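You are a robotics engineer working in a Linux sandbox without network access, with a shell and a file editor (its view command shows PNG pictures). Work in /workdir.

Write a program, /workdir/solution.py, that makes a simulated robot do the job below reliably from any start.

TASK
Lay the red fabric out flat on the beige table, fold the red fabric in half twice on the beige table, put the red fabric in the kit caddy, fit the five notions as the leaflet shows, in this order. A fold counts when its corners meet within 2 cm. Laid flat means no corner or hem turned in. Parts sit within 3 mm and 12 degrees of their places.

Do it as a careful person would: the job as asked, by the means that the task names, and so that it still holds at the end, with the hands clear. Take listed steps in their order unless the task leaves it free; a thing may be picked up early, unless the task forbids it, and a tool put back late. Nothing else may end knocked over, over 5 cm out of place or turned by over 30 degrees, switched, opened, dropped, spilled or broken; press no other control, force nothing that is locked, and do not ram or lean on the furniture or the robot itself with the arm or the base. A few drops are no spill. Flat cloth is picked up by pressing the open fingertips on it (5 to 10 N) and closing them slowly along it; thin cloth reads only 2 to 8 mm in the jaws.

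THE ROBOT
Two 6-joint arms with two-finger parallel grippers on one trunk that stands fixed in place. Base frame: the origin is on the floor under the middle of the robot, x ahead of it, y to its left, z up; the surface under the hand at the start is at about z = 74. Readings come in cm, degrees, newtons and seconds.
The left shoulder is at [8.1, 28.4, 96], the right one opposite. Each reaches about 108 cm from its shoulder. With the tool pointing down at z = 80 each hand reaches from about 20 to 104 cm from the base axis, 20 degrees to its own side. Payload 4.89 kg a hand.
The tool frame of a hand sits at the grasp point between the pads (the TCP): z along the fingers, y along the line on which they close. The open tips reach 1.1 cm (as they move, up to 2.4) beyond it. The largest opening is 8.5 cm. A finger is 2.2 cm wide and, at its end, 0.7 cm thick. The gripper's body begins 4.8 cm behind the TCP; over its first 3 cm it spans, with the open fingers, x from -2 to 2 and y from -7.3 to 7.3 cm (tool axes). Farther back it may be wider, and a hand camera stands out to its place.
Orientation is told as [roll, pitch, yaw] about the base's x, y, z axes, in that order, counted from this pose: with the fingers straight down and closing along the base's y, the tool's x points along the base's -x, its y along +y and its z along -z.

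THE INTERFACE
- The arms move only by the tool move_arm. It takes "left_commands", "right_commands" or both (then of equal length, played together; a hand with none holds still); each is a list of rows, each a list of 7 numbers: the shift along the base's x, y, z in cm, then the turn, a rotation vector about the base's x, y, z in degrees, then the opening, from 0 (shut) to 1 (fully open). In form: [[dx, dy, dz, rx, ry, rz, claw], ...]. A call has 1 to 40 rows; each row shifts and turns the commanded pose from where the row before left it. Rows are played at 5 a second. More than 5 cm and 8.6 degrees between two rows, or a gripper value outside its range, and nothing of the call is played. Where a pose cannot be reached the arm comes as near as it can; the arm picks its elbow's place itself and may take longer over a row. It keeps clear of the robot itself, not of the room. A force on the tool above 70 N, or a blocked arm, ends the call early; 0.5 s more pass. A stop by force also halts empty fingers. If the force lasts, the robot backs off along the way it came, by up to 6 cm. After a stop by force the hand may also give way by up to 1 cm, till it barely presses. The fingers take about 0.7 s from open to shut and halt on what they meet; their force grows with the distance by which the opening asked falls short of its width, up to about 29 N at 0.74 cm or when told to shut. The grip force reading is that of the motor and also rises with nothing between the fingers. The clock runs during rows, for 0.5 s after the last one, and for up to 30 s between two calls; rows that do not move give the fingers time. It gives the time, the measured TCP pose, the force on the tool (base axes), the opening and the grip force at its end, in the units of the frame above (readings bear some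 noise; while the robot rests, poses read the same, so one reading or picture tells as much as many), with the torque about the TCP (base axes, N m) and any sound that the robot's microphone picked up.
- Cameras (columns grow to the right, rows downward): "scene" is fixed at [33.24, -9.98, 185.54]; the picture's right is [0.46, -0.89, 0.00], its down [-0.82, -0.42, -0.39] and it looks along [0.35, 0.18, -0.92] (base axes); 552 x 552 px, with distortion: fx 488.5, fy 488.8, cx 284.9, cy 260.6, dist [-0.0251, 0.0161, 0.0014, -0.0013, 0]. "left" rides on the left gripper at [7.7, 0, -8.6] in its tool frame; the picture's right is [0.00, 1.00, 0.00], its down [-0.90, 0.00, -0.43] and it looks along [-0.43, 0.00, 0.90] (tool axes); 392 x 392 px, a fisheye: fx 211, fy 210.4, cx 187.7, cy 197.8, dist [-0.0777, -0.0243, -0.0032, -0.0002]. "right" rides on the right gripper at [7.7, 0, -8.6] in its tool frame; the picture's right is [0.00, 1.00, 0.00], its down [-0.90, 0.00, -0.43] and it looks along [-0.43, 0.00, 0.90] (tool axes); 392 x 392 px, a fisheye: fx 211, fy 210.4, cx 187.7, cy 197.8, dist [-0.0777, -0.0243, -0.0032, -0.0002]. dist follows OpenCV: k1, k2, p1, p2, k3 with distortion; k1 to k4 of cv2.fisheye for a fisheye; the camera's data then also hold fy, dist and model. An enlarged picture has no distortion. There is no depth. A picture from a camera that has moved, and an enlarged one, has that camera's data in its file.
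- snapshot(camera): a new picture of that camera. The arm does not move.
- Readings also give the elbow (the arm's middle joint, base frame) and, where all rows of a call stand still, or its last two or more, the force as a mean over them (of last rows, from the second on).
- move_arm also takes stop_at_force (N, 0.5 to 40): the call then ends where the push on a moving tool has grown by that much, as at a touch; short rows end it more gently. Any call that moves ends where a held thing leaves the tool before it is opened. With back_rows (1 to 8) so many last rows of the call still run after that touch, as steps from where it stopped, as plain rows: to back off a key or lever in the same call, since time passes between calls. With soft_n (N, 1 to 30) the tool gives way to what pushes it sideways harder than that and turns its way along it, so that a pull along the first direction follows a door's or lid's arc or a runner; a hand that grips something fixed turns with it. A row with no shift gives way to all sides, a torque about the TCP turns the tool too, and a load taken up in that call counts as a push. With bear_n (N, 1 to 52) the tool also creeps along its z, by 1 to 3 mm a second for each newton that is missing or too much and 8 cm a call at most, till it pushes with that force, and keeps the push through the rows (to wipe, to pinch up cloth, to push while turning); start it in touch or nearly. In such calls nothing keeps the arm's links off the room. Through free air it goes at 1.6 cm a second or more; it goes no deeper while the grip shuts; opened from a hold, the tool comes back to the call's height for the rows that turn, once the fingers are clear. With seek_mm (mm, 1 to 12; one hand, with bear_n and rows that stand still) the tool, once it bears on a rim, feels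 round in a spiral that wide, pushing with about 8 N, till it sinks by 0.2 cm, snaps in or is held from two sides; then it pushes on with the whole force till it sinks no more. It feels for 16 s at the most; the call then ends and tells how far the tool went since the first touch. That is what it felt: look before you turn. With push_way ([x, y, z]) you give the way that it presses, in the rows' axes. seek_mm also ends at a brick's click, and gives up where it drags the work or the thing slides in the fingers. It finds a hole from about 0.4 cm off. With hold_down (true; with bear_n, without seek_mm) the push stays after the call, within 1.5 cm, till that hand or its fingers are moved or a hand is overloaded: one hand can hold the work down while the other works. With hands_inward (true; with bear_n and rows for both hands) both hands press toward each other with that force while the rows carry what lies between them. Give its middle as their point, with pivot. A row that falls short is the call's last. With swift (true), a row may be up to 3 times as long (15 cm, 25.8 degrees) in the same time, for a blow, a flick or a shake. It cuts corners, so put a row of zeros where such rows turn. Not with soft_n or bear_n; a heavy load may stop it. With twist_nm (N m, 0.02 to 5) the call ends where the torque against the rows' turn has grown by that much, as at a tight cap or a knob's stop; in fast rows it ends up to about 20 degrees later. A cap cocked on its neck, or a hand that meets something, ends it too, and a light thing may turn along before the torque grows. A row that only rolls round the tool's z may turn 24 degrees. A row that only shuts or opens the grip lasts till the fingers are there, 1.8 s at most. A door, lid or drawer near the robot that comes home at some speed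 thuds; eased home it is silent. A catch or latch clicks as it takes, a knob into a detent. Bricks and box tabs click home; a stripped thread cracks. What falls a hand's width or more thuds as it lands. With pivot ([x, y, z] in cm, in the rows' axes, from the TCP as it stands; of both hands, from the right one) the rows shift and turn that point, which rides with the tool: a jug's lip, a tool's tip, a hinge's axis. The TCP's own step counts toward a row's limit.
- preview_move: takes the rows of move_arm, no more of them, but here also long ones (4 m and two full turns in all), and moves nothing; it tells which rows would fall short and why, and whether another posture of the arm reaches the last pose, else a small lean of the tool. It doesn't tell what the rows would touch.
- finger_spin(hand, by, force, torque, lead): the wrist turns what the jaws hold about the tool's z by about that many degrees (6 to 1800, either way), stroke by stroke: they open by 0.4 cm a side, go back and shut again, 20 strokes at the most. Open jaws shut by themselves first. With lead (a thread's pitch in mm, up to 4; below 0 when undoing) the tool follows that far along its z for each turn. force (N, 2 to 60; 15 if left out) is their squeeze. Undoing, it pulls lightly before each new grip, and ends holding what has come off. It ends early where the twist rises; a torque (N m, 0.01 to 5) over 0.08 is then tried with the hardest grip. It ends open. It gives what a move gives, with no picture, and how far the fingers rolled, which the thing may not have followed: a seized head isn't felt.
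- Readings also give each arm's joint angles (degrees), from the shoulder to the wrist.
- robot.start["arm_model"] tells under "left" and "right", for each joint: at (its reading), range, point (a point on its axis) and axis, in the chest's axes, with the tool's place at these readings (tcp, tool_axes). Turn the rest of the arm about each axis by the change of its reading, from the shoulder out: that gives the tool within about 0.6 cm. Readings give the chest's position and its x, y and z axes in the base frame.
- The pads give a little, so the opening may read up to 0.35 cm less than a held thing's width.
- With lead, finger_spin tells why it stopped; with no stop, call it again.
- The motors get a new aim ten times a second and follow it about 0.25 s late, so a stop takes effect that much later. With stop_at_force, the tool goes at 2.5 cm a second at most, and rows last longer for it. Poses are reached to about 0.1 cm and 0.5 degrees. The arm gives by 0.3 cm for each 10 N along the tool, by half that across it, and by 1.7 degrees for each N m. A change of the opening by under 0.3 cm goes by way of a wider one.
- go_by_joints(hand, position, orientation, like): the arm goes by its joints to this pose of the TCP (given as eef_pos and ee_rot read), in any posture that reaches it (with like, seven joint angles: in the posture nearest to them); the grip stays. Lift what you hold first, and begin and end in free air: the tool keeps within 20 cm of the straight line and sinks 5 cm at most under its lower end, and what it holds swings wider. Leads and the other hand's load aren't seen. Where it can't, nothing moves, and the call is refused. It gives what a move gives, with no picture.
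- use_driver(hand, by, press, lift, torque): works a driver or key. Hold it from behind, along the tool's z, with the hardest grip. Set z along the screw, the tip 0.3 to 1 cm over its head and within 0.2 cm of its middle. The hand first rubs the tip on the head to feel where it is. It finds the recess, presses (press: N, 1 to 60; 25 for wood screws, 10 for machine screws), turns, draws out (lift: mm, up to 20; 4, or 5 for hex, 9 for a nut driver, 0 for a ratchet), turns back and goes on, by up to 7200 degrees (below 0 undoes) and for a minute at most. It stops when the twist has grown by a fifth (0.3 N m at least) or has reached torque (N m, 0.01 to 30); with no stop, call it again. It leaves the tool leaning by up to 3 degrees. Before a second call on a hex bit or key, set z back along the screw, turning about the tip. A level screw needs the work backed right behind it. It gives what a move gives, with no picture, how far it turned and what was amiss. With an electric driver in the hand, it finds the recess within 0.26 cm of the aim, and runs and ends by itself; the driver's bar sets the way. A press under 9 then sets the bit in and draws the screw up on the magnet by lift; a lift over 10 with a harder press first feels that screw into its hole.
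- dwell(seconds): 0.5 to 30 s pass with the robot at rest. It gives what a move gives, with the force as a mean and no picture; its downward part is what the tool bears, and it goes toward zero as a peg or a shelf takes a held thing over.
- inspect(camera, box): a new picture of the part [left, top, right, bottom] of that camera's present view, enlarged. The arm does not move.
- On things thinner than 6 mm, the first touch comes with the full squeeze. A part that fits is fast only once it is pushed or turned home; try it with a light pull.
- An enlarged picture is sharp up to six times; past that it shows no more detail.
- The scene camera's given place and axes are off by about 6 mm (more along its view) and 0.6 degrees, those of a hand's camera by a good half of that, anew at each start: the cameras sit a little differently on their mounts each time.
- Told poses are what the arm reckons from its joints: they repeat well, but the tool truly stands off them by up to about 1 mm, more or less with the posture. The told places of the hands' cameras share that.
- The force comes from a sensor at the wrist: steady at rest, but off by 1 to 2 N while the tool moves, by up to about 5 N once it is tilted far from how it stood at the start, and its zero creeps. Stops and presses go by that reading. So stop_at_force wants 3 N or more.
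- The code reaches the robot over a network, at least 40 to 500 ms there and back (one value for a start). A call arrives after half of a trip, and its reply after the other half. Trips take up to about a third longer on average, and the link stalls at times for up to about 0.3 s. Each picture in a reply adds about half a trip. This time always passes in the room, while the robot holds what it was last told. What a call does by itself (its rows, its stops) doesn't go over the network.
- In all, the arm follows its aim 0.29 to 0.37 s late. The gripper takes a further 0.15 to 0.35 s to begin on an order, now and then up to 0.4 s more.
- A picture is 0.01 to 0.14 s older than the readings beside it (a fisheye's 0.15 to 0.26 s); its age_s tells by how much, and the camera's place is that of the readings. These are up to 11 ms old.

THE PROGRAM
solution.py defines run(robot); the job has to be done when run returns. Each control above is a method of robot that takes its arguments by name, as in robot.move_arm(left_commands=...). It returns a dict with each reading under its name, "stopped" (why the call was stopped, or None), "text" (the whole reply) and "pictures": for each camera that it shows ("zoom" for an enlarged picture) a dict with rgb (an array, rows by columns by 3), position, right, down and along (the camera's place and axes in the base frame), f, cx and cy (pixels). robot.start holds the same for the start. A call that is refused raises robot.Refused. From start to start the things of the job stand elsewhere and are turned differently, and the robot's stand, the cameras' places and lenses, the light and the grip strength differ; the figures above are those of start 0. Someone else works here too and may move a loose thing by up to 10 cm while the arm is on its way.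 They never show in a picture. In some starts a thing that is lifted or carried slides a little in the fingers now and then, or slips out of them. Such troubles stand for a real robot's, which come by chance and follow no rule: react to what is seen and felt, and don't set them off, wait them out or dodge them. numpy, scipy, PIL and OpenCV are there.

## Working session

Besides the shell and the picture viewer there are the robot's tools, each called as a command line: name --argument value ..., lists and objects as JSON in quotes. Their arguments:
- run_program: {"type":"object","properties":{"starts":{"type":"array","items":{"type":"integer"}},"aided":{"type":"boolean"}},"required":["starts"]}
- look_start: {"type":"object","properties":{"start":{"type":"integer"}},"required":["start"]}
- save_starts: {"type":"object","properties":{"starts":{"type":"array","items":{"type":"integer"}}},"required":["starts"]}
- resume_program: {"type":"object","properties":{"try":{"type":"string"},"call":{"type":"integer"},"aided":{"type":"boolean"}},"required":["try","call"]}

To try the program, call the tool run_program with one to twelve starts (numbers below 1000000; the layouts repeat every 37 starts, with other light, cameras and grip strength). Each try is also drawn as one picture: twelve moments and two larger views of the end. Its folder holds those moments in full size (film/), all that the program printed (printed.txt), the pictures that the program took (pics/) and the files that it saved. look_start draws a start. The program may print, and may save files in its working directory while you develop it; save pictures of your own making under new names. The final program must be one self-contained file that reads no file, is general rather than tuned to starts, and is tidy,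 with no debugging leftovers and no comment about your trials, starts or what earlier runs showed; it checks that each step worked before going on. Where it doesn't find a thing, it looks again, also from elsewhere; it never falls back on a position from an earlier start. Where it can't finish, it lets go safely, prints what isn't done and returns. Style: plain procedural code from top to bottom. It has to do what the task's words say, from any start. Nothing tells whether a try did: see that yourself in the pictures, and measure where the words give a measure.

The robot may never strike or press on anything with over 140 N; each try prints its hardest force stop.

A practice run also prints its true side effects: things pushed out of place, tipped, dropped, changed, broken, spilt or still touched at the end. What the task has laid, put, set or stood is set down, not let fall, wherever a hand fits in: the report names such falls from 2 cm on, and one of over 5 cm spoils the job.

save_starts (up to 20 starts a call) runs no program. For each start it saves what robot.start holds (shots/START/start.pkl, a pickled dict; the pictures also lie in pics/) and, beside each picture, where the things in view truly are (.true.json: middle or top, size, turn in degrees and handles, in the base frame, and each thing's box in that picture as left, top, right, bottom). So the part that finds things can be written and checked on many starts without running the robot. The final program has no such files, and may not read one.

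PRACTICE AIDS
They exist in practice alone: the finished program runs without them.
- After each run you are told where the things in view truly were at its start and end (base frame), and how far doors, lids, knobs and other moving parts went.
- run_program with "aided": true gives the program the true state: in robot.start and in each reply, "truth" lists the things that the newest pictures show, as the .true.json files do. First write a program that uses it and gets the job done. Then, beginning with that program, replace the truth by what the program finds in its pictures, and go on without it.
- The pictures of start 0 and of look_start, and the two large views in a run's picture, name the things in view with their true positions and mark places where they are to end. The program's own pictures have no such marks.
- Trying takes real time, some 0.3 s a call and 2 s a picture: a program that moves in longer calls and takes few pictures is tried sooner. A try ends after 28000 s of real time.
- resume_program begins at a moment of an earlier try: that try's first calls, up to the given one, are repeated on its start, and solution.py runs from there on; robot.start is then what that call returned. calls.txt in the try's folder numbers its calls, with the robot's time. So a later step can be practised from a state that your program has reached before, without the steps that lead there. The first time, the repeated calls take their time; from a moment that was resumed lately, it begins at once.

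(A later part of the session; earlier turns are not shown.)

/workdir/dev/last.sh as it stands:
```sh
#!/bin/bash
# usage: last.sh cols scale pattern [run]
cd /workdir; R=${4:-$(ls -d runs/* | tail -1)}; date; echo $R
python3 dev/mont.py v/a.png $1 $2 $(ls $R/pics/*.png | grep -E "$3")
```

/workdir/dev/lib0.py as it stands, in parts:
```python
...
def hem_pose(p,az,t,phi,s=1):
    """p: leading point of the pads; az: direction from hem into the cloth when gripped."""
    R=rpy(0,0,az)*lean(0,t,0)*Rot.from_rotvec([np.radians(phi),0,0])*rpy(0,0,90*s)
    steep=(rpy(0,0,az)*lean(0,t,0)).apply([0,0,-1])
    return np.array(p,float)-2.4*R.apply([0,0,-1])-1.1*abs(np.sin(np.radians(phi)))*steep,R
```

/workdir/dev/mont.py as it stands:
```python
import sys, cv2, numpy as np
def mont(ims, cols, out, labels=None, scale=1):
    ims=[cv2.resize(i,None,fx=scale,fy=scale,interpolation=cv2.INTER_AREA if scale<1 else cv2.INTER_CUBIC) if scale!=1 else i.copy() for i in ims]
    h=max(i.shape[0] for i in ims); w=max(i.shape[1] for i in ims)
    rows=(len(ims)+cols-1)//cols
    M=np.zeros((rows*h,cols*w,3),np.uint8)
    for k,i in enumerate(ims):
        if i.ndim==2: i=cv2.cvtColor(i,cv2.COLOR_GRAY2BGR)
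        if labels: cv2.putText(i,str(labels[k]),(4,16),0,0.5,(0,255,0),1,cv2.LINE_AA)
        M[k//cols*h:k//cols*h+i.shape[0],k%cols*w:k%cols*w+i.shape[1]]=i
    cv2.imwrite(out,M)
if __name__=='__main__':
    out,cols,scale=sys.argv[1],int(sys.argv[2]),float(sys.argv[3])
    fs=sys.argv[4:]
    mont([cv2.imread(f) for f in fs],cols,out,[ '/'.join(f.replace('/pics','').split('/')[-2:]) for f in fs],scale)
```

resume_program --try "011_start1" --call 42 --aided true

```text
start 1: the program ran to its end; ended at 161 s after 33 calls; force stops 0; side effects: none; picture: runs/015_start1/film.png
truly, at the start (base frame, cm): red fabric middle [60.2, -6.3, 76.2], its own corners [[67.5, -11.2, 74.6], [58.5, 4.8, 74.6], [62.2, -9.7, 78.7], [61.6, -21.8, 74.1]], 20% lying open; beige table top [81.5, 32.0, 74.0], turned 90.0 degrees; kit caddy top [70.3, 35.0, 75.1], turned -90.0 degrees; fabric glue pen middle [53.1, 55.3, 77.6], turned -159.0 degrees; round tape measure middle [45.8, 40.8, 75.4], turned -90.0 degrees; brass thimble middle [47.3, 64.6, 75.1], turned 3.0 degrees; pincushion middle [43.0, 26.6, 76.3], turned -43.0 degrees; chalk liner middle [48.3, 33.8, 77.3], turned 168.0 degrees; kit caddy middle [66.2, 35.0, 76.0], turned -90.0 degrees; black class mat middle [61.0, 35.0, 74.1], turned -90.0 degrees
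truly, at the end (base frame, cm): red fabric middle [53.9, -7.9, 74.5], its own corners [[59.5, -14.8, 74.4], [38.4, 4.1, 74.0], [67.7, 3.6, 74.5], [67.2, 4.5, 74.9]], 48% lying open; beige table top [81.5, 32.0, 74.0], turned 90.0 degrees; kit caddy top [70.3, 35.0, 75.1], turned -90.0 degrees; fabric glue pen middle [53.1, 55.3, 77.6], turned -159.0 degrees; round tape measure middle [45.8, 40.8, 75.4], turned -90.0 degrees; brass thimble middle [47.3, 64.6, 75.1], turned 3.0 degrees; pincushion middle [43.0, 26.6, 76.3], turned -43.0 degrees; chalk liner middle [48.3, 33.8, 77.3], turned 168.0 degrees; black class mat middle [61.0, 35.0, 74.1], turned -90.0 degrees; kit caddy middle [66.2, 35.0, 76.0], turned -90.0 degrees; leaflet middle [97.0, 12.2, 87.3], turned -81.0 degrees
```

```bash
cd /workdir; dev/last.sh 5 0.85 "zoom|left|right"; grep -E "cloth|D |reach|stopped" runs/015*/log.txt | cut -c1-330
```

```text
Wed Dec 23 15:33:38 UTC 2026
runs/015_start1
   cloth [61.0, -11.2, 74.2] [[47.1, -34.0, 74.1], [48.4, 11.5, 74.1], [74.9, 9.8, 76.5], [75.3, -33.0, 74.1]] 0.92 76.5 {}
   D  30:28.2 21:26.7 32:42.9 01:45.5 31:52.0 02:51.9 0.92
t=109.6 real 0.7 ('l', 4, [35.56, 10.56, 77.77], [-47.0, 14.1, 75.7], [-1.4, -0.6, 0.0], 6.8, 0.1) ('r', 4, [35.7, -31.69, 77.36], [-54.9, 30.1, 54.6], [2.9, 0.2, -0.1], 6.84, 0.1) ["left hand out of reach, approached as far as the arm can: row 2 (row 2: the arm would meet the robot's body; short by 0.3 cm and 0.0 degrees)"]
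   cloth [51.2, -11.2, 74.1] [[37.1, -33.8, 73.4], [37.1, 11.1, 72.9], [65.8, 11.6, 75.2], [65.9, -33.7, 74.1]] 0.98 75.2 {}
   D slid 30:28.8 21:28.8 32:45.3 01:44.9 31:53.3 02:53.7 0.98
   cloth [51.2, -11.2, 74.1] [[37.1, -33.8, 73.4], [37.1, 11.1, 72.9], [65.8, 11.6, 75.2], [65.9, -33.7, 74.1]] 0.98 75.2 {}
   D pinched 30:28.8 21:28.8 32:45.3 01:44.9 31:53.3 02:53.7 0.98
   cloth [51.2, -11.2, 74.1] [[37.1, -33.8, 73.4], [37.1, 11.1, 72.9], [65.8, 11.6, 75.2], [65.9, -33.7, 74.1]] 0.98 75.2 {}
   D over 30:28.8 21:28.8 32:45.3 01:44.9 31:53.3 02:53.7 0.98
   cloth [51.2, -11.2, 74.1] [[37.1, -33.8, 73.4], [37.1, 11.1, 72.9], [65.8, 11.6, 75.1], [65.9, -33.7, 74.1]] 0.98 75.1 {}
   D folded 30:28.8 21:28.8 32:45.3 01:44.9 31:53.3 02:53.7 0.98
t=134.6 real 2.6 ('r', 6, [58.7, -29.73, 75.21], [0.0, 0.1, 89.8], [-0.2, 0.4, 2.0], 8.51, 0.2) ["stopped in row 6 (right hand): the force on the tool changed by as much as was asked; the commanded pose now lies on the row's line, as far along as the tool got"]
   cloth [52.0, -18.6, 74.1] [[37.0, -40.8, 73.4], [38.7, 4.8, 74.1], [67.7, 3.4, 75.2], [66.1, -41.4, 73.3]] 0.97 75.2 {}
   D slid2 30:29.1 21:29.1 32:44.9 01:45.6 31:53.7 02:53.8 0.97
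   cloth [54.0, -8.2, 74.6] [[58.6, -17.1, 75.2], [38.4, 4.0, 74.0], [67.6, 3.4, 75.1], [66.9, 1.9, 77.0]] 0.47 78.0 {}
   D over2 30:20.8 21:29.2 32:2.5 01:29.2 31:28.7 02:22.4 0.47
   cloth [53.9, -7.9, 74.5] [[59.5, -14.8, 74.4], [38.4, 4.1, 74.0], [67.7, 3.6, 74.5], [67.2, 4.5, 74.9]] 0.48 78.0 {}
   D folded2 30:20.8 21:29.3 32:1.1 01:28.3 31:28.8 02:20.1 0.48
```

View /workdir/v/a.png

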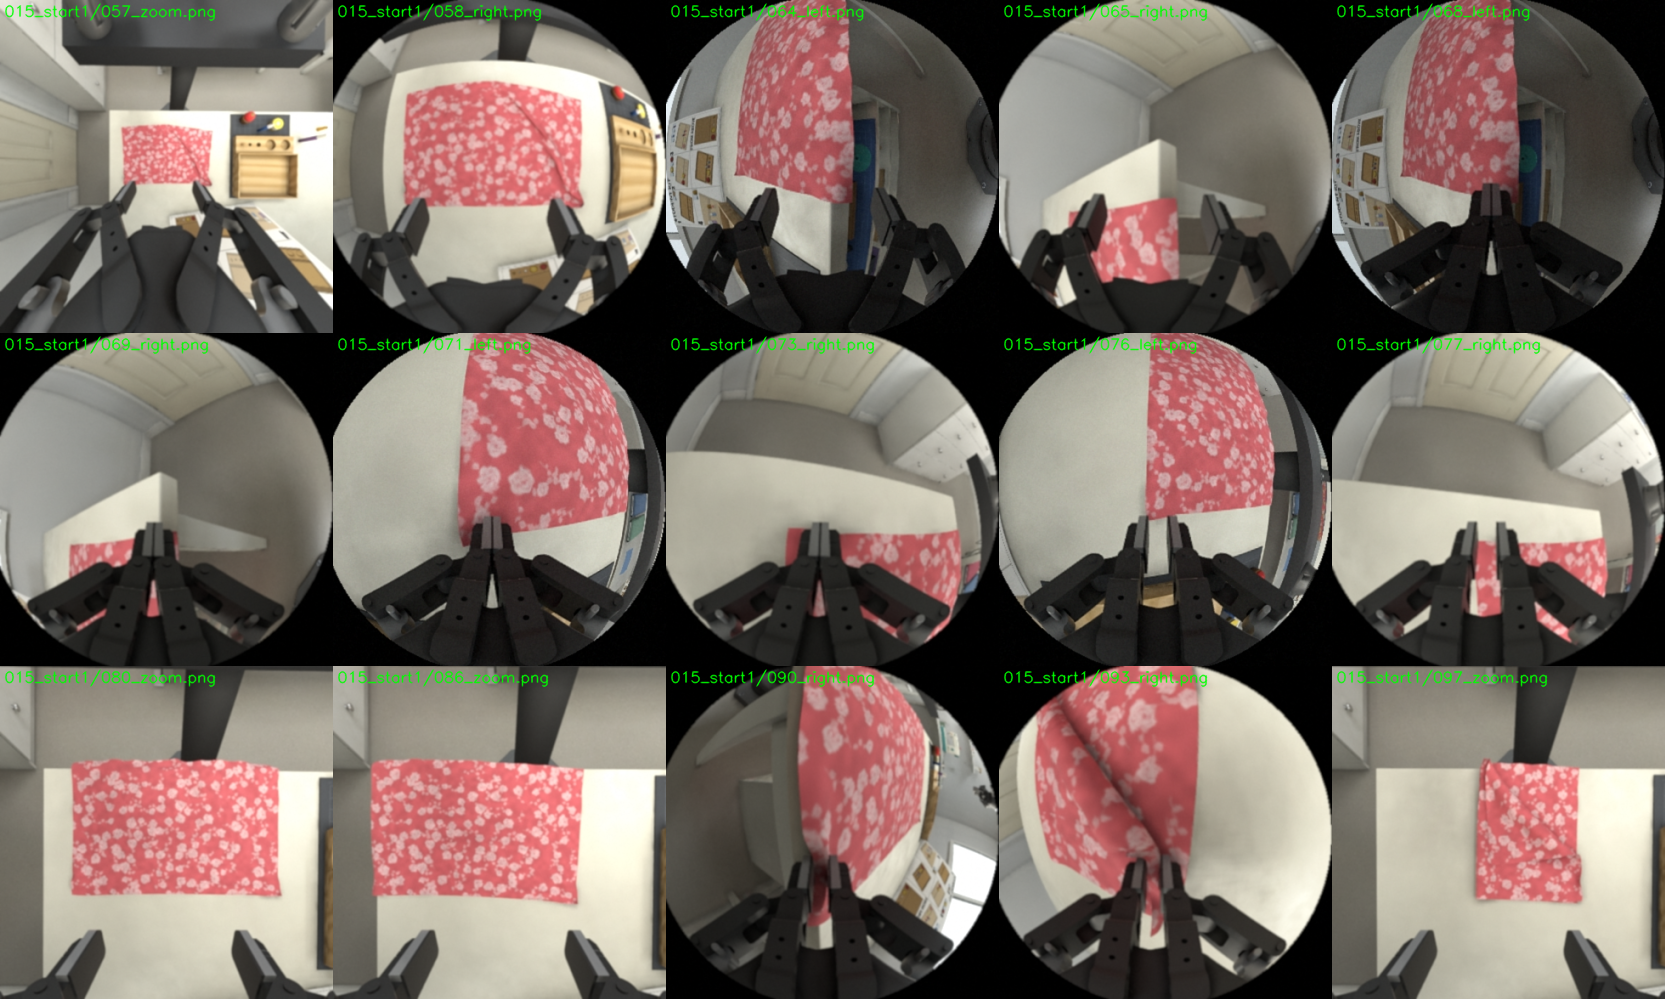

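```bash
cd /workdir && ls && cat dev/lib0.py && echo ------------- && cat dev/e.py && cat dev/last.sh && cat dev/mont.py
```

```text
dev
pics
runs
shots
solution.py
start0
v
import time, pickle
import cv2
import numpy as np
from scipy.spatial.transform import Rotation as Rot
HANDS=('left','right')
S={}
DOWN=np.diag([-1.,1.,-1.])
def begin(robot):
    S.update(robot=robot,read=robot.start,claw={h:(1.0 if robot.start[h+'_opening']>8 else 0.0 if robot.start[h+'_opening']<1.5 else robot.start[h+'_opening']/8.5) for h in HANDS},truth=robot.start.get('truth'),t0=time.time())
def pos(h): return np.array(S['read'][h+'_eef_pos'],float)
def rot(h): return Rot.from_euler('xyz',S['read'][h+'_ee_rot'],degrees=True)
def rpy(r=0,p=0,y=0): return Rot.from_euler('xyz',[r,p,y],degrees=True)
def axes(z,y):
    z=np.array(z,float); z/=np.linalg.norm(z); y=np.array(y,float); y-=z*(y@z); y/=np.linalg.norm(y)
    return Rot.from_matrix(np.column_stack([np.cross(y,z),y,z])@DOWN)
def note(r):
    if r.get('truth'): S['truth']=r['truth']
def true(name):
    for t in S['truth']:
        if name in t['name'] and 'centre' in t: return t
def play(rows,**kw):
    t=time.time()
    r=S['robot'].move_arm(**{h+'_commands':[[float(v) for v in x] for x in rs] for h,rs in rows.items()},**kw)
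    S['read']=r; note(r)
    for h,rs in rows.items(): S['claw'][h]=rs[-1][6]
    extra=[l for l in r['text'].split('\n') if not l.startswith(('left_','right_','chest','time_s','left joints','right joints'))]
    print('t=%.1f real %.1f'%(r['time_s'],time.time()-t),*[(h[0],len(rows[h]),r[h+'_eef_pos'],r[h+'_ee_rot'],r[h+'_contact_force'],r[h+'_opening'],r[h+'_gripper_force']) for h in rows],extra or '')
    return r
def go(step=4.5,turn=8,**kw):
    goals={h:kw.pop(h) for h in HANDS if h in kw}
    D={}
    n=1
    for h,g in goals.items():
        p,R,c=(list(g)+[None]*3)[:3]
        d=np.zeros(3) if p is None else np.array(p,float)-pos(h)
        w=np.zeros(3) if R is None else (R*rot(h).inv()).as_rotvec(degrees=True)
        D[h]=(d,w,S['claw'][h] if c is None else c)
        n=max(n,int(np.ceil(np.linalg.norm(d)/step)),int(np.ceil(np.linalg.norm(w)/turn)))
    left=n
    while left>0:
        k=min(left,40); left-=k
        r=play({h:[[*(d/n),*(w/n),c]]*k for h,(d,w,c) in D.items()},**kw)
        if r['stopped']: break
    return r
def snap(c):
    r=S['robot'].snapshot(camera=c); note(r); return r['pictures'][c]
def zoom(c,box):
    r=S['robot'].inspect(camera=c,box=[int(b) for b in box]); note(r); return r['pictures']['zoom']
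def project(pic,P):
    P=np.asarray(P,float); d=P-pic['position']
    x,y,z=d@pic['right'],d@pic['down'],d@pic['along']
    m=pic.get('model')
    if m=='fisheye':
        r=np.hypot(x,y)+1e-9; th=np.arctan2(r,z); k=pic['dist']; t2=th*th
        s=th*(1+t2*(k[0]+t2*(k[1]+t2*(k[2]+t2*k[3]))))/r; a,b=x*s,y*s
    else:
        a,b=x/z,y/z
        if m=='radial':
            k1,k2,p1,p2,k3=pic['dist']; r2=a*a+b*b; s=1+r2*(k1+r2*(k2+r2*k3))
            a,b=a*s+2*p1*a*b+p2*(r2+2*a*a),b*s+p1*(r2+2*b*b)+2*p2*a*b
    return np.stack([pic['f']*a+pic['cx'],pic.get('fy',pic['f'])*b+pic['cy']],-1)
def cloth():
    t=true('red fabric')
    if t: print('   cloth',t['centre'],t['own_corners'],t['lies_open'],t['top_z'],{k:v for k,v in t.items() if k not in('name','centre','own_corners','lies_open','top_z','box','corners')})
    return t
def pinch(h,xy,yaw,gap=3.5,z0=79,force=7):
    c=gap/8.5
    go(**{h:([*xy,max(z0+6,0)],rpy(0,0,yaw),c)})
    go(**{h:([*xy,z0],rpy(0,0,yaw),c)})
    go(step=0.4,stop_at_force=4,**{h:([*xy,75.0],None,c)})
    play({h:[[0]*6+[c]]*3+[[0]*6+[v] for v in np.linspace(c,0,10)]+[[0]*7]*3},bear_n=force)
def zoom_at(c,P,rad):
    pic=dict(S.get('cam_'+c) or {})
    if not pic:
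        pic=S['cam_'+c]=snap(c)
        if c!='scene':
            M=rot(c).as_matrix(); S['mount_'+c]=(M.T@(pic['position']-pos(c)),[M.T@pic[k] for k in('right','down','along')])
        pic=dict(pic)
    if c!='scene':
        M=rot(c).as_matrix(); o,ax=S['mount_'+c]
        pic['position']=pos(c)+M@o
        for k,a in zip(('right','down','along'),ax): pic[k]=M@a
    P=np.array(P,float)
    uv=project(pic,P); r=np.arctan(rad/np.linalg.norm(P-pic['position']))*pic['f']
    n=pic['rgb'].shape[0]; r=min(r,n/2); uv=np.clip(uv,r,n-r)
    return zoom(c,[uv[0]-r,uv[1]-r,uv[0]+r,uv[1]+r])
def path(step=3.0,turn=8,**kw):
    ways={h:kw.pop(h) for h in HANDS if h in kw}
    cur={h:(pos(h),rot(h),S['claw'][h]) for h in ways}; rows={h:[] for h in ways}
    for i in range(len(next(iter(ways.values())))):
        D={}; n=1
        for h in ways:
            g=ways[h][i]
            if not isinstance(g,tuple): g=(g,)
            p,R,c=(list(g)+[None]*3)[:3]; p0,R0,c0=cur[h]
            p=p0 if p is None else np.array(p,float); R=R0 if R is None else R; c=c0 if c is None else c
            D[h]=(p-p0,(R*R0.inv()).as_rotvec(degrees=True),c); cur[h]=(p,R,c)
            n=max(n,int(np.ceil(np.linalg.norm(D[h][0])/step)),int(np.ceil(np.linalg.norm(D[h][1])/turn)))
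        for h,(d,w,c) in D.items(): rows[h]+=[[*(d/n),*(w/n),c]]*n
    for k in range(0,len(rows[h]),40):
        r=play({h:v[k:k+40] for h,v in rows.items()},**kw)
    return r
def ortho(pic,x0,x1,y0,y1,z=74.1,res=0.1):
    X,Y=np.meshgrid(np.arange(x0,x1,res),np.arange(y0,y1,res),indexing='ij')
    uv=project(pic,np.stack([X,Y,np.full_like(X,z)],-1)).astype(np.float32)
    return cv2.remap(pic['rgb'],uv[...,0],uv[...,1],cv2.INTER_CUBIC)
def pinch2(h,xy,yaw,gap=5,z0=77.2,force=7,mode='bear'):
    c=gap/8.5
    path(step=4.5,**{h:[([*xy,85],rpy(0,0,yaw),c),([*xy,z0],)]})
    go(step=0.3,stop_at_force=4,**{h:([*xy,75.0],None,c)})
    if mode=='bear':
        play({h:[[0]*6+[c]]+[[0,0,0.001,0,0,0,v] for v in np.linspace(c,0,9)[1:]]+[[0]*7]*3},bear_n=force)
    else:
        play({h:[[0,0,0.02,0,0,0,v] for v in np.linspace(c,0,9)[1:]]+[[0]*7]*3})
    if S['read'][h+'_gripper_force']<15: play({h:[[0]*7]*3})
import builtins
def print(*a):
    with open('log.txt','a') as f: builtins.print(*a,file=f)
def lean(a,t,yaw=None):
    a_=np.radians(a)
    return Rot.from_rotvec(np.radians(t)*np.array([np.sin(a_),-np.cos(a_),0]))*rpy(0,0,a if yaw is None else yaw)
_cloth=cloth
def cloth(tag=''):
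    t=_cloth()
    if t:
        C=np.array(t['own_corners']); print('   D',tag,' '.join('%d%d:%.1f'%(i,j,np.linalg.norm(C[i]-C[j])) for i,j in((3,0),(2,1),(3,2),(0,1),(3,1),(0,2))),t['lies_open'])
    return t
def shake(hands,v,n=2):
    v=np.array(v,float); R=lambda k:[*(k*v),0,0,0,0]
    play({h:[R(0.5)]+[R(-1),R(0),R(1),R(0)]*n+[R(-0.5)] for h in hands},swift=True)
def hem_pose(p,az,t,phi,s=1):
    """p: leading point of the pads; az: direction from hem into the cloth when gripped."""
    R=rpy(0,0,az)*lean(0,t,0)*Rot.from_rotvec([np.radians(phi),0,0])*rpy(0,0,90*s)
    steep=(rpy(0,0,az)*lean(0,t,0)).apply([0,0,-1])
    return np.array(p,float)-2.4*R.apply([0,0,-1])-1.1*abs(np.sin(np.radians(phi)))*steep,R
-------------
def run(robot):
    begin(robot); S['claw']['right']=1; S['claw']['left']=0.6
    x0=39.5; y0=-39
    def over(tag):
        path(step=4.5,left=[[*pos('left')[:2],max(88,pos('left')[2])],([x0+15,35,100],rpy(0,0,45))],right=[[*pos('right')[:2],max(88,pos('right')[2])],([x0+30,y0+27,102],rpy(0,25,0),1)])
        zoom('right',[70,50,300,280]); return np.array(cloth(tag)['own_corners'])
    snap('right'); C=np.array(cloth()['own_corners'])
    a=C[1]+[3.8,-1.8,0]; b=C[0]+[3.8,1.8,0]
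    path(step=4.5,left=[([*a[:2],84],rpy(0,0,90),0),[*a[:2],77]],right=[([*b[:2],84],rpy(0,0,90),0),[*b[:2],77]])
    path(step=0.8,left=[[*a[:2],76.35],[x0+1.0,a[1],76.35]],right=[[*b[:2],76.35],[x0+1.0,b[1],76.35]])
    print([hem_pose([0,0,0],0,45,f)[0] for f in (-45,30)])
    PH={'left':-20,'right':-45}
    if hem_pose([0,0,0],0,45,-45)[0][1]<0: PH['left']=20
    P={'left':np.array([x0-0.5,a[1],74.1]),'right':np.array([x0-0.5,b[1]-1.2,74.1])}
    path(step=4,**{h:[pos(h)+[0,0,3],(*hem_pose(P[h]+[-2,0,5],0,45,PH[h]),0.8)] for h in HANDS})
    path(step=2,**{h:[hem_pose(P[h]+[-1.5,0,1.5],0,45,PH[h]),hem_pose(P[h],0,45,PH[h])] for h in HANDS})
    snap('left'); snap('right'); C=np.array(cloth('slid')['own_corners'])
    play({h:[[0,0,0,0,0,0,v] for v in (0.4,0)]+[[0]*7] for h in HANDS})
    snap('left'); snap('right'); C=np.array(cloth('pinched')['own_corners'])
    def arc(p,q,H,az,t0,t1,phi,s=1):
        return [hem_pose([*(p+(q-p)*(1-np.cos(t))/2)[:2],74.8+H*np.sin(t)],az,t0+(t1-t0)*t/np.pi,phi,s) for t in np.linspace(0,np.pi,13)[1:]]
    Q={'left':[C[2][0]-2.4,P['left'][1]+C[2][1]-C[1][1],0],'right':[C[3][0]-2.4,P['right'][1]+C[3][1]-C[0][1],0]}
    path(step=3,**{h:arc(P[h],np.array(Q[h]),10.5,0,45,-20,PH[h]) for h in HANDS})
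    snap('left'); snap('right'); cloth('over')
    play({h:[[0]*6+[0.15]] for h in HANDS})
    path(step=1.5,**{h:[pos(h)+[4,0,0.5],pos(h)+[4,0,8]] for h in HANDS})
    snap('left'); snap('right')
    C=over('folded')
    b=C[3]+[-7.2,4,0]
    path(step=4.5,right=[([*b[:2],84],rpy(0,0,90),1),[*b[:2],76.2]])
    go(step=0.3,stop_at_force=4,right=([*b[:2],74.5],))
    path(step=0.8,right=[pos('right')+[0,0,-0.1],[b[0],y0+1.2,pos('right')[2]-0.1]])
    C=over('slid2')
    p=np.array([C[3][0]-7.2,y0-0.5,74.1])
    path(step=4.5,right=[(*hem_pose(p+[0,-2,5],90,50,0,-1),0.8),hem_pose(p+[0,-1.5,1.5],90,50,0,-1),hem_pose(p,90,50,0,-1)])
    play({'right':[[0,0,0,0,0,0,v] for v in (0.4,0)]+[[0]*7]}); snap('right')
    path(step=3,right=arc(p,C[2]+[-7.2,-2.4,0],16,90,50,-30,0,-1)); snap('right'); cloth('over2')
    play({'right':[[0]*6+[0.15]]})
    path(step=1.5,right=[pos('right')+[0,4,0.5],pos('right')+[0,4,8]])
    C=over('folded2')
    print(time.time()-S['t0'])
#!/bin/bash
# usage: last.sh cols scale pattern [run]
cd /workdir; R=${4:-$(ls -d runs/* | tail -1)}; date; echo $R
python3 dev/mont.py v/a.png $1 $2 $(ls $R/pics/*.png | grep -E "$3")
import sys, cv2, numpy as np
def mont(ims, cols, out, labels=None, scale=1):
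    ims=[cv2.resize(i,None,fx=scale,fy=scale,interpolation=cv2.INTER_AREA if scale<1 else cv2.INTER_CUBIC) if scale!=1 else i.copy() for i in ims]
    h=max(i.shape[0] for i in ims); w=max(i.shape[1] for i in ims)
    rows=(len(ims)+cols-1)//cols
    M=np.zeros((rows*h,cols*w,3),np.uint8)
    for k,i in enumerate(ims):
        if i.ndim==2: i=cv2.cvtColor(i,cv2.COLOR_GRAY2BGR)
        if labels: cv2.putText(i,str(labels[k]),(4,16),0,0.5,(0,255,0),1,cv2.LINE_AA)
        M[k//cols*h:k//cols*h+i.shape[0],k%cols*w:k%cols*w+i.shape[1]]=i
    cv2.imwrite(out,M)
if __name__=='__main__':
    out,cols,scale=sys.argv[1],int(sys.argv[2]),float(sys.argv[3])
    fs=sys.argv[4:]
    mont([cv2.imread(f) for f in fs],cols,out,[ '/'.join(f.replace('/pics','').split('/')[-2:]) for f in fs],scale)
```

```bash
cd /workdir && cat dev/kin.py && ls runs shots shots/1 shots/1/pics && ls runs/015_start1 && cat shots/1/pics/*scene.true.json | head -120
```

```text
import pickle, numpy as np
from scipy.spatial.transform import Rotation as Rot
AM=pickle.load(open('/workdir/shots/0/start.pkl','rb'))['arm_model']
CH=np.array([0,0,96.])
DOWN=np.diag([-1.,1.,-1.])
def fk(h,q):
    m=AM[h]; R=np.eye(3); t=np.zeros(3); pts=[]; axs=[]
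    for a,p,q0,qq in zip(m['axis'],m['point'],m['at'],q):
        a=np.array(a); p=np.array(p)
        pts.append(R@p+t+CH); axs.append(R@a)
        if not a.any(): continue
        Q=Rot.from_rotvec(a/np.linalg.norm(a)*np.radians(qq-q0)).as_matrix()
        t=t+R@(p-Q@p); R=R@Q
    return R@np.array(m['tcp'])+t+CH,R@np.array(m['tool_axes']).T@DOWN,np.array(pts),np.array(axs)
def ik(h,p,R,q=None):
    q=np.array(AM[h]['at'] if q is None else q,float)
    for i in range(200):
        t,M,pts,ax=fk(h,q)
        e=np.r_[np.array(p)-t,30*(R*Rot.from_matrix(M).inv()).as_rotvec()]
        if np.linalg.norm(e)<0.01: break
        J=np.vstack([np.cross(ax,t-pts).T,30*ax.T])
        dq=np.linalg.solve(J.T@J+0.5*np.eye(7),J.T@e)
        dq*=min(1,0.15/np.abs(dq).max())
        q+=np.degrees(dq); q[3]=max(q[3],2)
    rg=np.array(AM[h]['range'])
    return q,np.linalg.norm(e)<0.05 and np.all(q>=rg[:,0]-1e-6) and np.all(q<=rg[:,1]+1e-6),pts
def rpy(r=0,p=0,y=0): return Rot.from_euler('xyz',[r,p,y],degrees=True)
if __name__=='__main__':
    np.set_printoptions(precision=1,suppress=True,linewidth=200)
    for h,R,z in (('left',rpy(),76.4),('left',rpy(),100),('left',rpy(),115),('left',Rot.from_rotvec(np.radians([-22,-22,0])),76.4),('left',Rot.from_rotvec(np.radians([-22,-22,0])),115),('right',rpy(),76.4),('right',rpy(),120)):
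        print(h,R.as_rotvec(degrees=True),z)
        out=[]
        for y in range(-50,61,10):
            best=None;q=None
            for x in range(36,115,2):
                q,ok,_=ik(h,[x,y,z],R,q)
                if ok: best=x
                elif best: break
                else: q=None; break
            out.append((y,best))
        print('  ',out)
runs:
002_start0
003_start0
004_start0
005_start0
006_start0
007_start0
008_start0
009_start0
009_start1
009_start11
009_start9
010_start0
010_start1
010_start11
010_start12
010_start2
010_start9
011_start1
012_start1
013_start1
014_start1
015_start1

shots:
0
1
10
11
12
13
14
15
16
17
18
19
2
3
4
5
6
7
8
9

shots/1:
pics
start.pkl

shots/1/pics:
000_left.json
000_left.png
000_left.true.json
000_right.json
000_right.png
000_right.true.json
000_scene.json
000_scene.png
000_scene.true.json
calls.txt
film
film.png
log.txt
pics
printed.txt
solution.py
{"time_s": 0.0, "things": [{"name": "red fabric", "centre": [60.2, -6.3, 76.2], "corners": [[51.7, -8.1, 75.9], [61.6, -21.8, 74.1], [65.7, 2.2, 76.9], [58.5, 4.8, 74.6]], "top_z": 81.1, "own_corners": [[67.5, -11.2, 74.6], [58.5, 4.8, 74.6], [62.2, -9.7, 78.7], [61.6, -21.8, 74.1]], "lies_open": 0.2, "box": [299, 314, 375, 406]}, {"name": "beige table", "top": [81.5, 32.0, 74.0], "size": [142.0, 84.0], "yaw": 90.0}, {"name": "kit caddy", "top": [70.3, 35.0, 75.1], "size": [26.2, 19.5], "yaw": -90.0}, {"name": "fabric glue pen", "centre": [53.1, 55.3, 77.6], "size": [2.0, 2.0, 7.2], "yaw": -159.0, "tilt": 0, "foot_top_z": [74.0, 81.2], "box": [194, 191, 204, 215]}, {"name": "round tape measure", "centre": [45.8, 40.8, 75.4], "size": [5.0, 5.0, 2.2], "yaw": -90.0, "tilt": 0, "foot_top_z": [74.3, 76.5], "box": [185, 238, 205, 257]}, {"name": "brass thimble", "centre": [47.3, 64.6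, 75.1], "size": [2.0, 2.0, 2.3], "yaw": 3.0, "tilt": 0, "foot_top_z": [74.0, 76.3], "box": [167, 193, 174, 203]}, {"name": "pincushion", "centre": [43.0, 26.6, 76.3], "size": [4.8, 4.8, 4.1], "yaw": -43.0, "tilt": 0, "foot_top_z": [74.3, 78.4], "box": [195, 274, 215, 295]}, {"name": "chalk liner", "centre": [48.3, 33.8, 77.3], "size": [1.5, 1.5, 6.0], "yaw": 168.0, "tilt": 0, "foot_top_z": [74.3, 80.3], "box": [209, 247, 217, 266]}, {"name": "kit caddy", "centre": [66.2, 35.0, 76.0], "size": [27.4, 29.0, 3.4], "yaw": -90.0, "tilt": 0, "foot_top_z": [74.3, 77.7], "box": [204, 187, 300, 290]}, {"name": "black class mat", "centre": [61.0, 35.0, 74.1], "size": [30.0, 42.0, 0.3], "yaw": -90.0, "tilt": 0, "foot_top_z": [74.0, 74.3], "box": [163, 224, 244, 307]}]}
```

```bash
cd /workdir && python3 - <<'E'
s=open('dev/e.py').read()
s=s.replace("""    PH={'left':-20,'right':-45}
    if hem_pose([0,0,0],0,45,-45)[0][1]<0: PH['left']=20
""","""    PH={'left':25,'right':-45}; SS={'left':-1,'right':1}
""")
s=s.replace("0,45,PH[h])","0,45,PH[h],SS[h])").replace("0,45,-20,PH[h])","0,45,-20,PH[h],SS[h])")
open('dev/e.py','w').write(s)
E
cat dev/lib0.py dev/e.py > solution.py; grep -n "SS" dev/e.py
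```

```text
12:    PH={'left':25,'right':-45}; SS={'left':-1,'right':1}
14:    path(step=4,**{h:[pos(h)+[0,0,3],(*hem_pose(P[h]+[-2,0,5],0,45,PH[h],SS[h]),0.8)] for h in HANDS})
15:    path(step=2,**{h:[hem_pose(P[h]+[-1.5,0,1.5],0,45,PH[h],SS[h]),hem_pose(P[h],0,45,PH[h],SS[h])] for h in HANDS})
22:    path(step=3,**{h:arc(P[h],np.array(Q[h]),10.5,0,45,-20,PH[h],SS[h]) for h in HANDS})
```

resume_program --try "011_start1" --call 42 --aided true

```text
start 1: the program ran to its end; ended at 170 s after 34 calls; force stops 0; side effects: none; picture: runs/016_start1/film.png
truly, at the start (base frame, cm): red fabric middle [60.2, -6.3, 76.2], its own corners [[67.5, -11.2, 74.6], [58.5, 4.8, 74.6], [62.2, -9.7, 78.7], [61.6, -21.8, 74.1]], 20% lying open; beige table top [81.5, 32.0, 74.0], turned 90.0 degrees; kit caddy top [70.3, 35.0, 75.1], turned -90.0 degrees; fabric glue pen middle [53.1, 55.3, 77.6], turned -159.0 degrees; round tape measure middle [45.8, 40.8, 75.4], turned -90.0 degrees; brass thimble middle [47.3, 64.6, 75.1], turned 3.0 degrees; pincushion middle [43.0, 26.6, 76.3], turned -43.0 degrees; chalk liner middle [48.3, 33.8, 77.3], turned 168.0 degrees; kit caddy middle [66.2, 35.0, 76.0], turned -90.0 degrees; black class mat middle [61.0, 35.0, 74.1], turned -90.0 degrees
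truly, at the end (base frame, cm): red fabric middle [57.0, 8.5, 74.9], its own corners [[67.5, -8.0, 75.1], [54.1, 32.8, 76.2], [67.9, 27.5, 75.9], [62.4, -16.4, 74.1]], 56% lying open; beige table top [81.5, 32.0, 74.0], turned 90.0 degrees; kit caddy top [70.4, 35.0, 75.1], turned -90.0 degrees; fabric glue pen middle [53.1, 55.3, 77.6], turned -159.0 degrees; round tape measure middle [45.8, 40.8, 75.4], turned -90.0 degrees; brass thimble middle [47.3, 64.6, 75.1], turned 3.0 degrees; pincushion middle [43.0, 26.6, 76.3], turned -43.0 degrees; chalk liner middle [48.3, 33.8, 77.3], turned 168.0 degrees; black class mat middle [61.0, 35.0, 74.1], turned -90.0 degrees; kit caddy middle [66.2, 35.0, 76.0], turned -90.0 degrees; leaflet middle [97.0, 12.2, 87.3], turned -81.0 degrees
```

```bash
cd /workdir && cut -c1-420 runs/016_start1/log.txt; bash dev/last.sh 4 0.8 .
```

```text
   cloth [61.0, -11.2, 74.2] [[47.1, -34.0, 74.1], [48.4, 11.5, 74.1], [74.9, 9.8, 76.5], [75.3, -33.0, 74.1]] 0.92 76.5 {}
   D  30:28.2 21:26.7 32:42.9 01:45.5 31:52.0 02:51.9 0.92
t=101.4 real 4.4 ('l', 14, [52.21, 9.71, 77.07], [0.1, 0.0, 90.0], [-0.2, 0.3, 0.4], 0.0, 19.5) ('r', 14, [50.97, -32.25, 77.06], [0.0, 0.2, 89.8], [0.1, 1.0, 0.5], 0.0, 15.7) 
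t=105.5 real 13.5 ('l', 16, [40.57, 9.7, 76.52], [-0.2, 0.1, 89.9], [1.5, -0.2, 4.7], 0.0, 20.2) ('r', 16, [40.71, -32.2, 76.51], [-0.3, 0.2, 89.7], [1.1, 0.2, 4.6], 0.0, 15.7) 
[array([-1.75      ,  1.69705627,  1.75      ]), array([-1.85860258, -1.2       ,  1.85860258])]
t=111.1 real 7.6 ('l', 23, [34.97, 8.65, 80.89], [48.2, 17.6, -71.7], [0.0, 0.1, -0.2], 6.8, 0.0) ('r', 23, [35.06, -31.72, 80.64], [-54.4, 29.9, 54.9], [3.1, 0.6, -0.1], 6.84, 0.1) 
t=112.8 real 1.7 ('l', 4, [37.15, 8.68, 75.94], [47.9, 17.2, -71.6], [-0.2, 0.4, 0.0], 6.8, 0.1) ('r', 4, [37.22, -31.76, 75.87], [-54.9, 30.3, 54.6], [2.5, -0.2, 0.2], 6.84, 0.1) 
   cloth [51.2, -11.2, 74.1] [[37.1, -33.8, 73.4], [37.1, 11.1, 72.9], [65.8, 11.6, 75.2], [65.9, -33.7, 74.1]] 0.98 75.2 {}
   D slid 30:28.8 21:28.8 32:45.3 01:44.9 31:53.3 02:53.7 0.98
t=116.3 real 5.0 ('l', 3, [37.05, 8.69, 75.91], [47.8, 17.3, -71.7], [-2.9, 0.3, 0.0], 1.01, 24.9) ('r', 3, [36.92, -31.75, 75.78], [-54.4, 30.6, 54.8], [-7.4, 0.6, -0.4], 0.2, 25.0) 
   cloth [50.9, -11.3, 74.1] [[38.5, -33.6, 74.2], [37.5, 11.0, 74.7], [65.7, 11.3, 75.2], [65.4, -34.1, 74.1]] 0.97 75.2 {}
   D pinched 30:26.9 21:28.2 32:45.4 01:44.6 31:53.0 02:52.5 0.97
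t=122.6 real 15.2 ('l', 22, [64.36, 8.99, 77.35], [-22.2, 23.3, -99.0], [0.8, 1.2, -0.3], 0.92, 24.4) ('r', 22, [64.18, -32.2, 77.13], [26.7, 41.6, 108.4], [-0.3, -0.1, 0.2], 0.2, 24.5) 
   cloth [59.2, -11.4, 74.4] [[63.4, -34.0, 75.2], [63.5, 11.3, 76.5], [65.2, 11.1, 75.2], [65.8, -33.8, 74.1]] 0.46 76.6 {}
   D over 30:2.6 21:2.1 32:44.9 01:45.3 31:45.2 02:45.1 0.46
t=125.0 real 3.8 ('l', 1, [64.32, 8.98, 77.26], [-22.1, 23.3, -99.0], [0.4, 0.9, 0.1], 1.24, 4.0) ('r', 1, [64.18, -32.17, 77.16], [26.7, 41.6, 108.3], [0.2, -0.2, -0.8], 1.28, 0.1) 
t=127.4 real 6.3 ('l', 8, [68.33, 8.97, 85.39], [-22.1, 23.3, -99.0], [1.0, 1.3, -0.2], 1.24, 4.5) ('r', 8, [68.18, -32.15, 85.15], [26.6, 41.6, 108.3], [0.1, -0.8, 0.0], 1.28, 0.0) 
t=133.0 real 15.0 ('l', 19, [54.43, 35.08, 100.0], [0.3, -0.2, 45.0], [0.0, 0.4, -0.3], 1.24, 3.6) ('r', 19, [69.43, -11.94, 102.13], [-0.1, 24.8, 0.1], [-1.8, 0.1, 0.1], 8.48, 0.0) 
   cloth [58.1, 22.7, 79.8] [[68.9, 8.2, 75.3], [53.8, 33.7, 98.1], [65.0, 42.6, 76.1], [62.5, 0.2, 74.1]] 0.42 98.7 {}
   D folded 30:10.3 21:26.2 32:42.5 01:37.4 31:42.1 02:34.6 0.42
t=137.1 real 9.8 ('r', 14, [55.3, 4.14, 76.15], [0.3, 0.2, 89.7], [0.6, 1.2, 0.2], 8.48, 0.1) 
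t=139.1 real 3.6 ('r', 6, [55.33, 4.08, 75.25], [0.1, 0.1, 89.6], [0.1, 1.0, 1.4], 8.51, 0.8) ["stopped in row 6 (right hand): the force on the tool changed by as much as was asked; the commanded pose now lies on the row's line, as far along as the tool got"]
t=142.9 real 9.4 ('r', 40, [55.24, -5.75, 75.25], [-0.1, 0.0, 89.7], [-0.1, -0.5, 1.0], 8.51, 0.3) ['stopped in row 16 (left hand): the held thing left the tool; the commanded pose is now the measured one']
t=146.8 real 11.4 ('r', 14, [55.29, -16.77, 75.25], [0.0, -0.1, 89.7], [-0.4, 0.7, -0.1], 8.48, 0.0) 
t=150.7 real 3.9 ('l', 15, [54.63, 34.97, 100.03], [0.2, -0.1, 45.0], [0.1, 0.6, -0.1], 1.28, 0.1) ('r', 15, [69.41, -11.98, 101.98], [-0.1, 25.0, -0.1], [-2.3, 0.1, -0.4], 8.48, 0.2) 
   cloth [57.0, 8.5, 74.9] [[67.5, -8.0, 75.1], [54.1, 32.8, 76.2], [67.9, 27.5, 75.9], [62.4, -16.4, 74.1]] 0.56 78.1 {}
   D slid2 30:9.9 21:14.8 32:44.3 01:43.0 31:49.9 02:35.5 0.56
t=154.4 real 2.1 ('r', 12, [55.2, -41.38, 75.68], [50.2, -0.1, 0.4], [-1.1, 0.5, 0.9], 6.8, 0.1) 
t=156.9 real 1.5 ('r', 3, [55.25, -41.63, 75.76], [49.9, -0.1, 0.3], [-1.6, -5.8, 0.5], 0.0, 20.2) 
t=163.7 real 5.3 ('r', 32, [60.26, 20.27, 85.83], [-14.7, 0.0, -0.2], [0.0, 0.0, 0.0], 0.0, 19.9) ['right hand out of reach, approached as far as the arm can: row 28 (row 28: the arm would meet the other arm; short by 1.6 cm and 2.0 degrees)']
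   cloth [57.0, 8.5, 74.9] [[67.5, -8.0, 75.1], [54.1, 32.8, 76.2], [67.9, 27.5, 75.9], [62.4, -16.4, 74.1]] 0.56 78.1 {}
   D over2 30:9.9 21:14.8 32:44.3 01:43.0 31:49.9 02:35.5 0.56
t=165.7 real 1.1 ('r', 1, [60.19, 20.31, 85.89], [-14.6, -0.1, -0.2], [-0.2, 0.1, -0.2], 1.28, 0.0) 
t=166.8 real 0.9 ('r', 8, [60.24, 20.42, 85.89], [-14.6, -0.1, -0.2], [0.1, -0.3, 0.4], 1.28, 0.0) ['right hand out of reach, approached as far as the arm can: row 1 (row 1: the arm would meet the other arm; short by 1.3 cm and 0.0 degrees)']
t=169.7 real 2.1 ('l', 10, [54.47, 35.04, 100.0], [-0.4, -0.2, 45.0], [0.2, 0.1, 0.1], 1.28, 0.1) ('r', 10, [69.46, -12.04, 102.09], [0.2, 24.7, 0.1], [-1.6, 0.2, 0.8], 8.51, 0.0) 
   cloth [57.0, 8.5, 74.9] [[67.5, -8.0, 75.1], [54.1, 32.8, 76.2], [67.9, 27.5, 75.9], [62.4, -16.4, 74.1]] 0.56 78.1 {}
   D folded2 30:9.9 21:14.8 32:44.3 01:43.0 31:49.9 02:35.5 0.56
143.8922131061554
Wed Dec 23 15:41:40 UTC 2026
runs/016_start1
```

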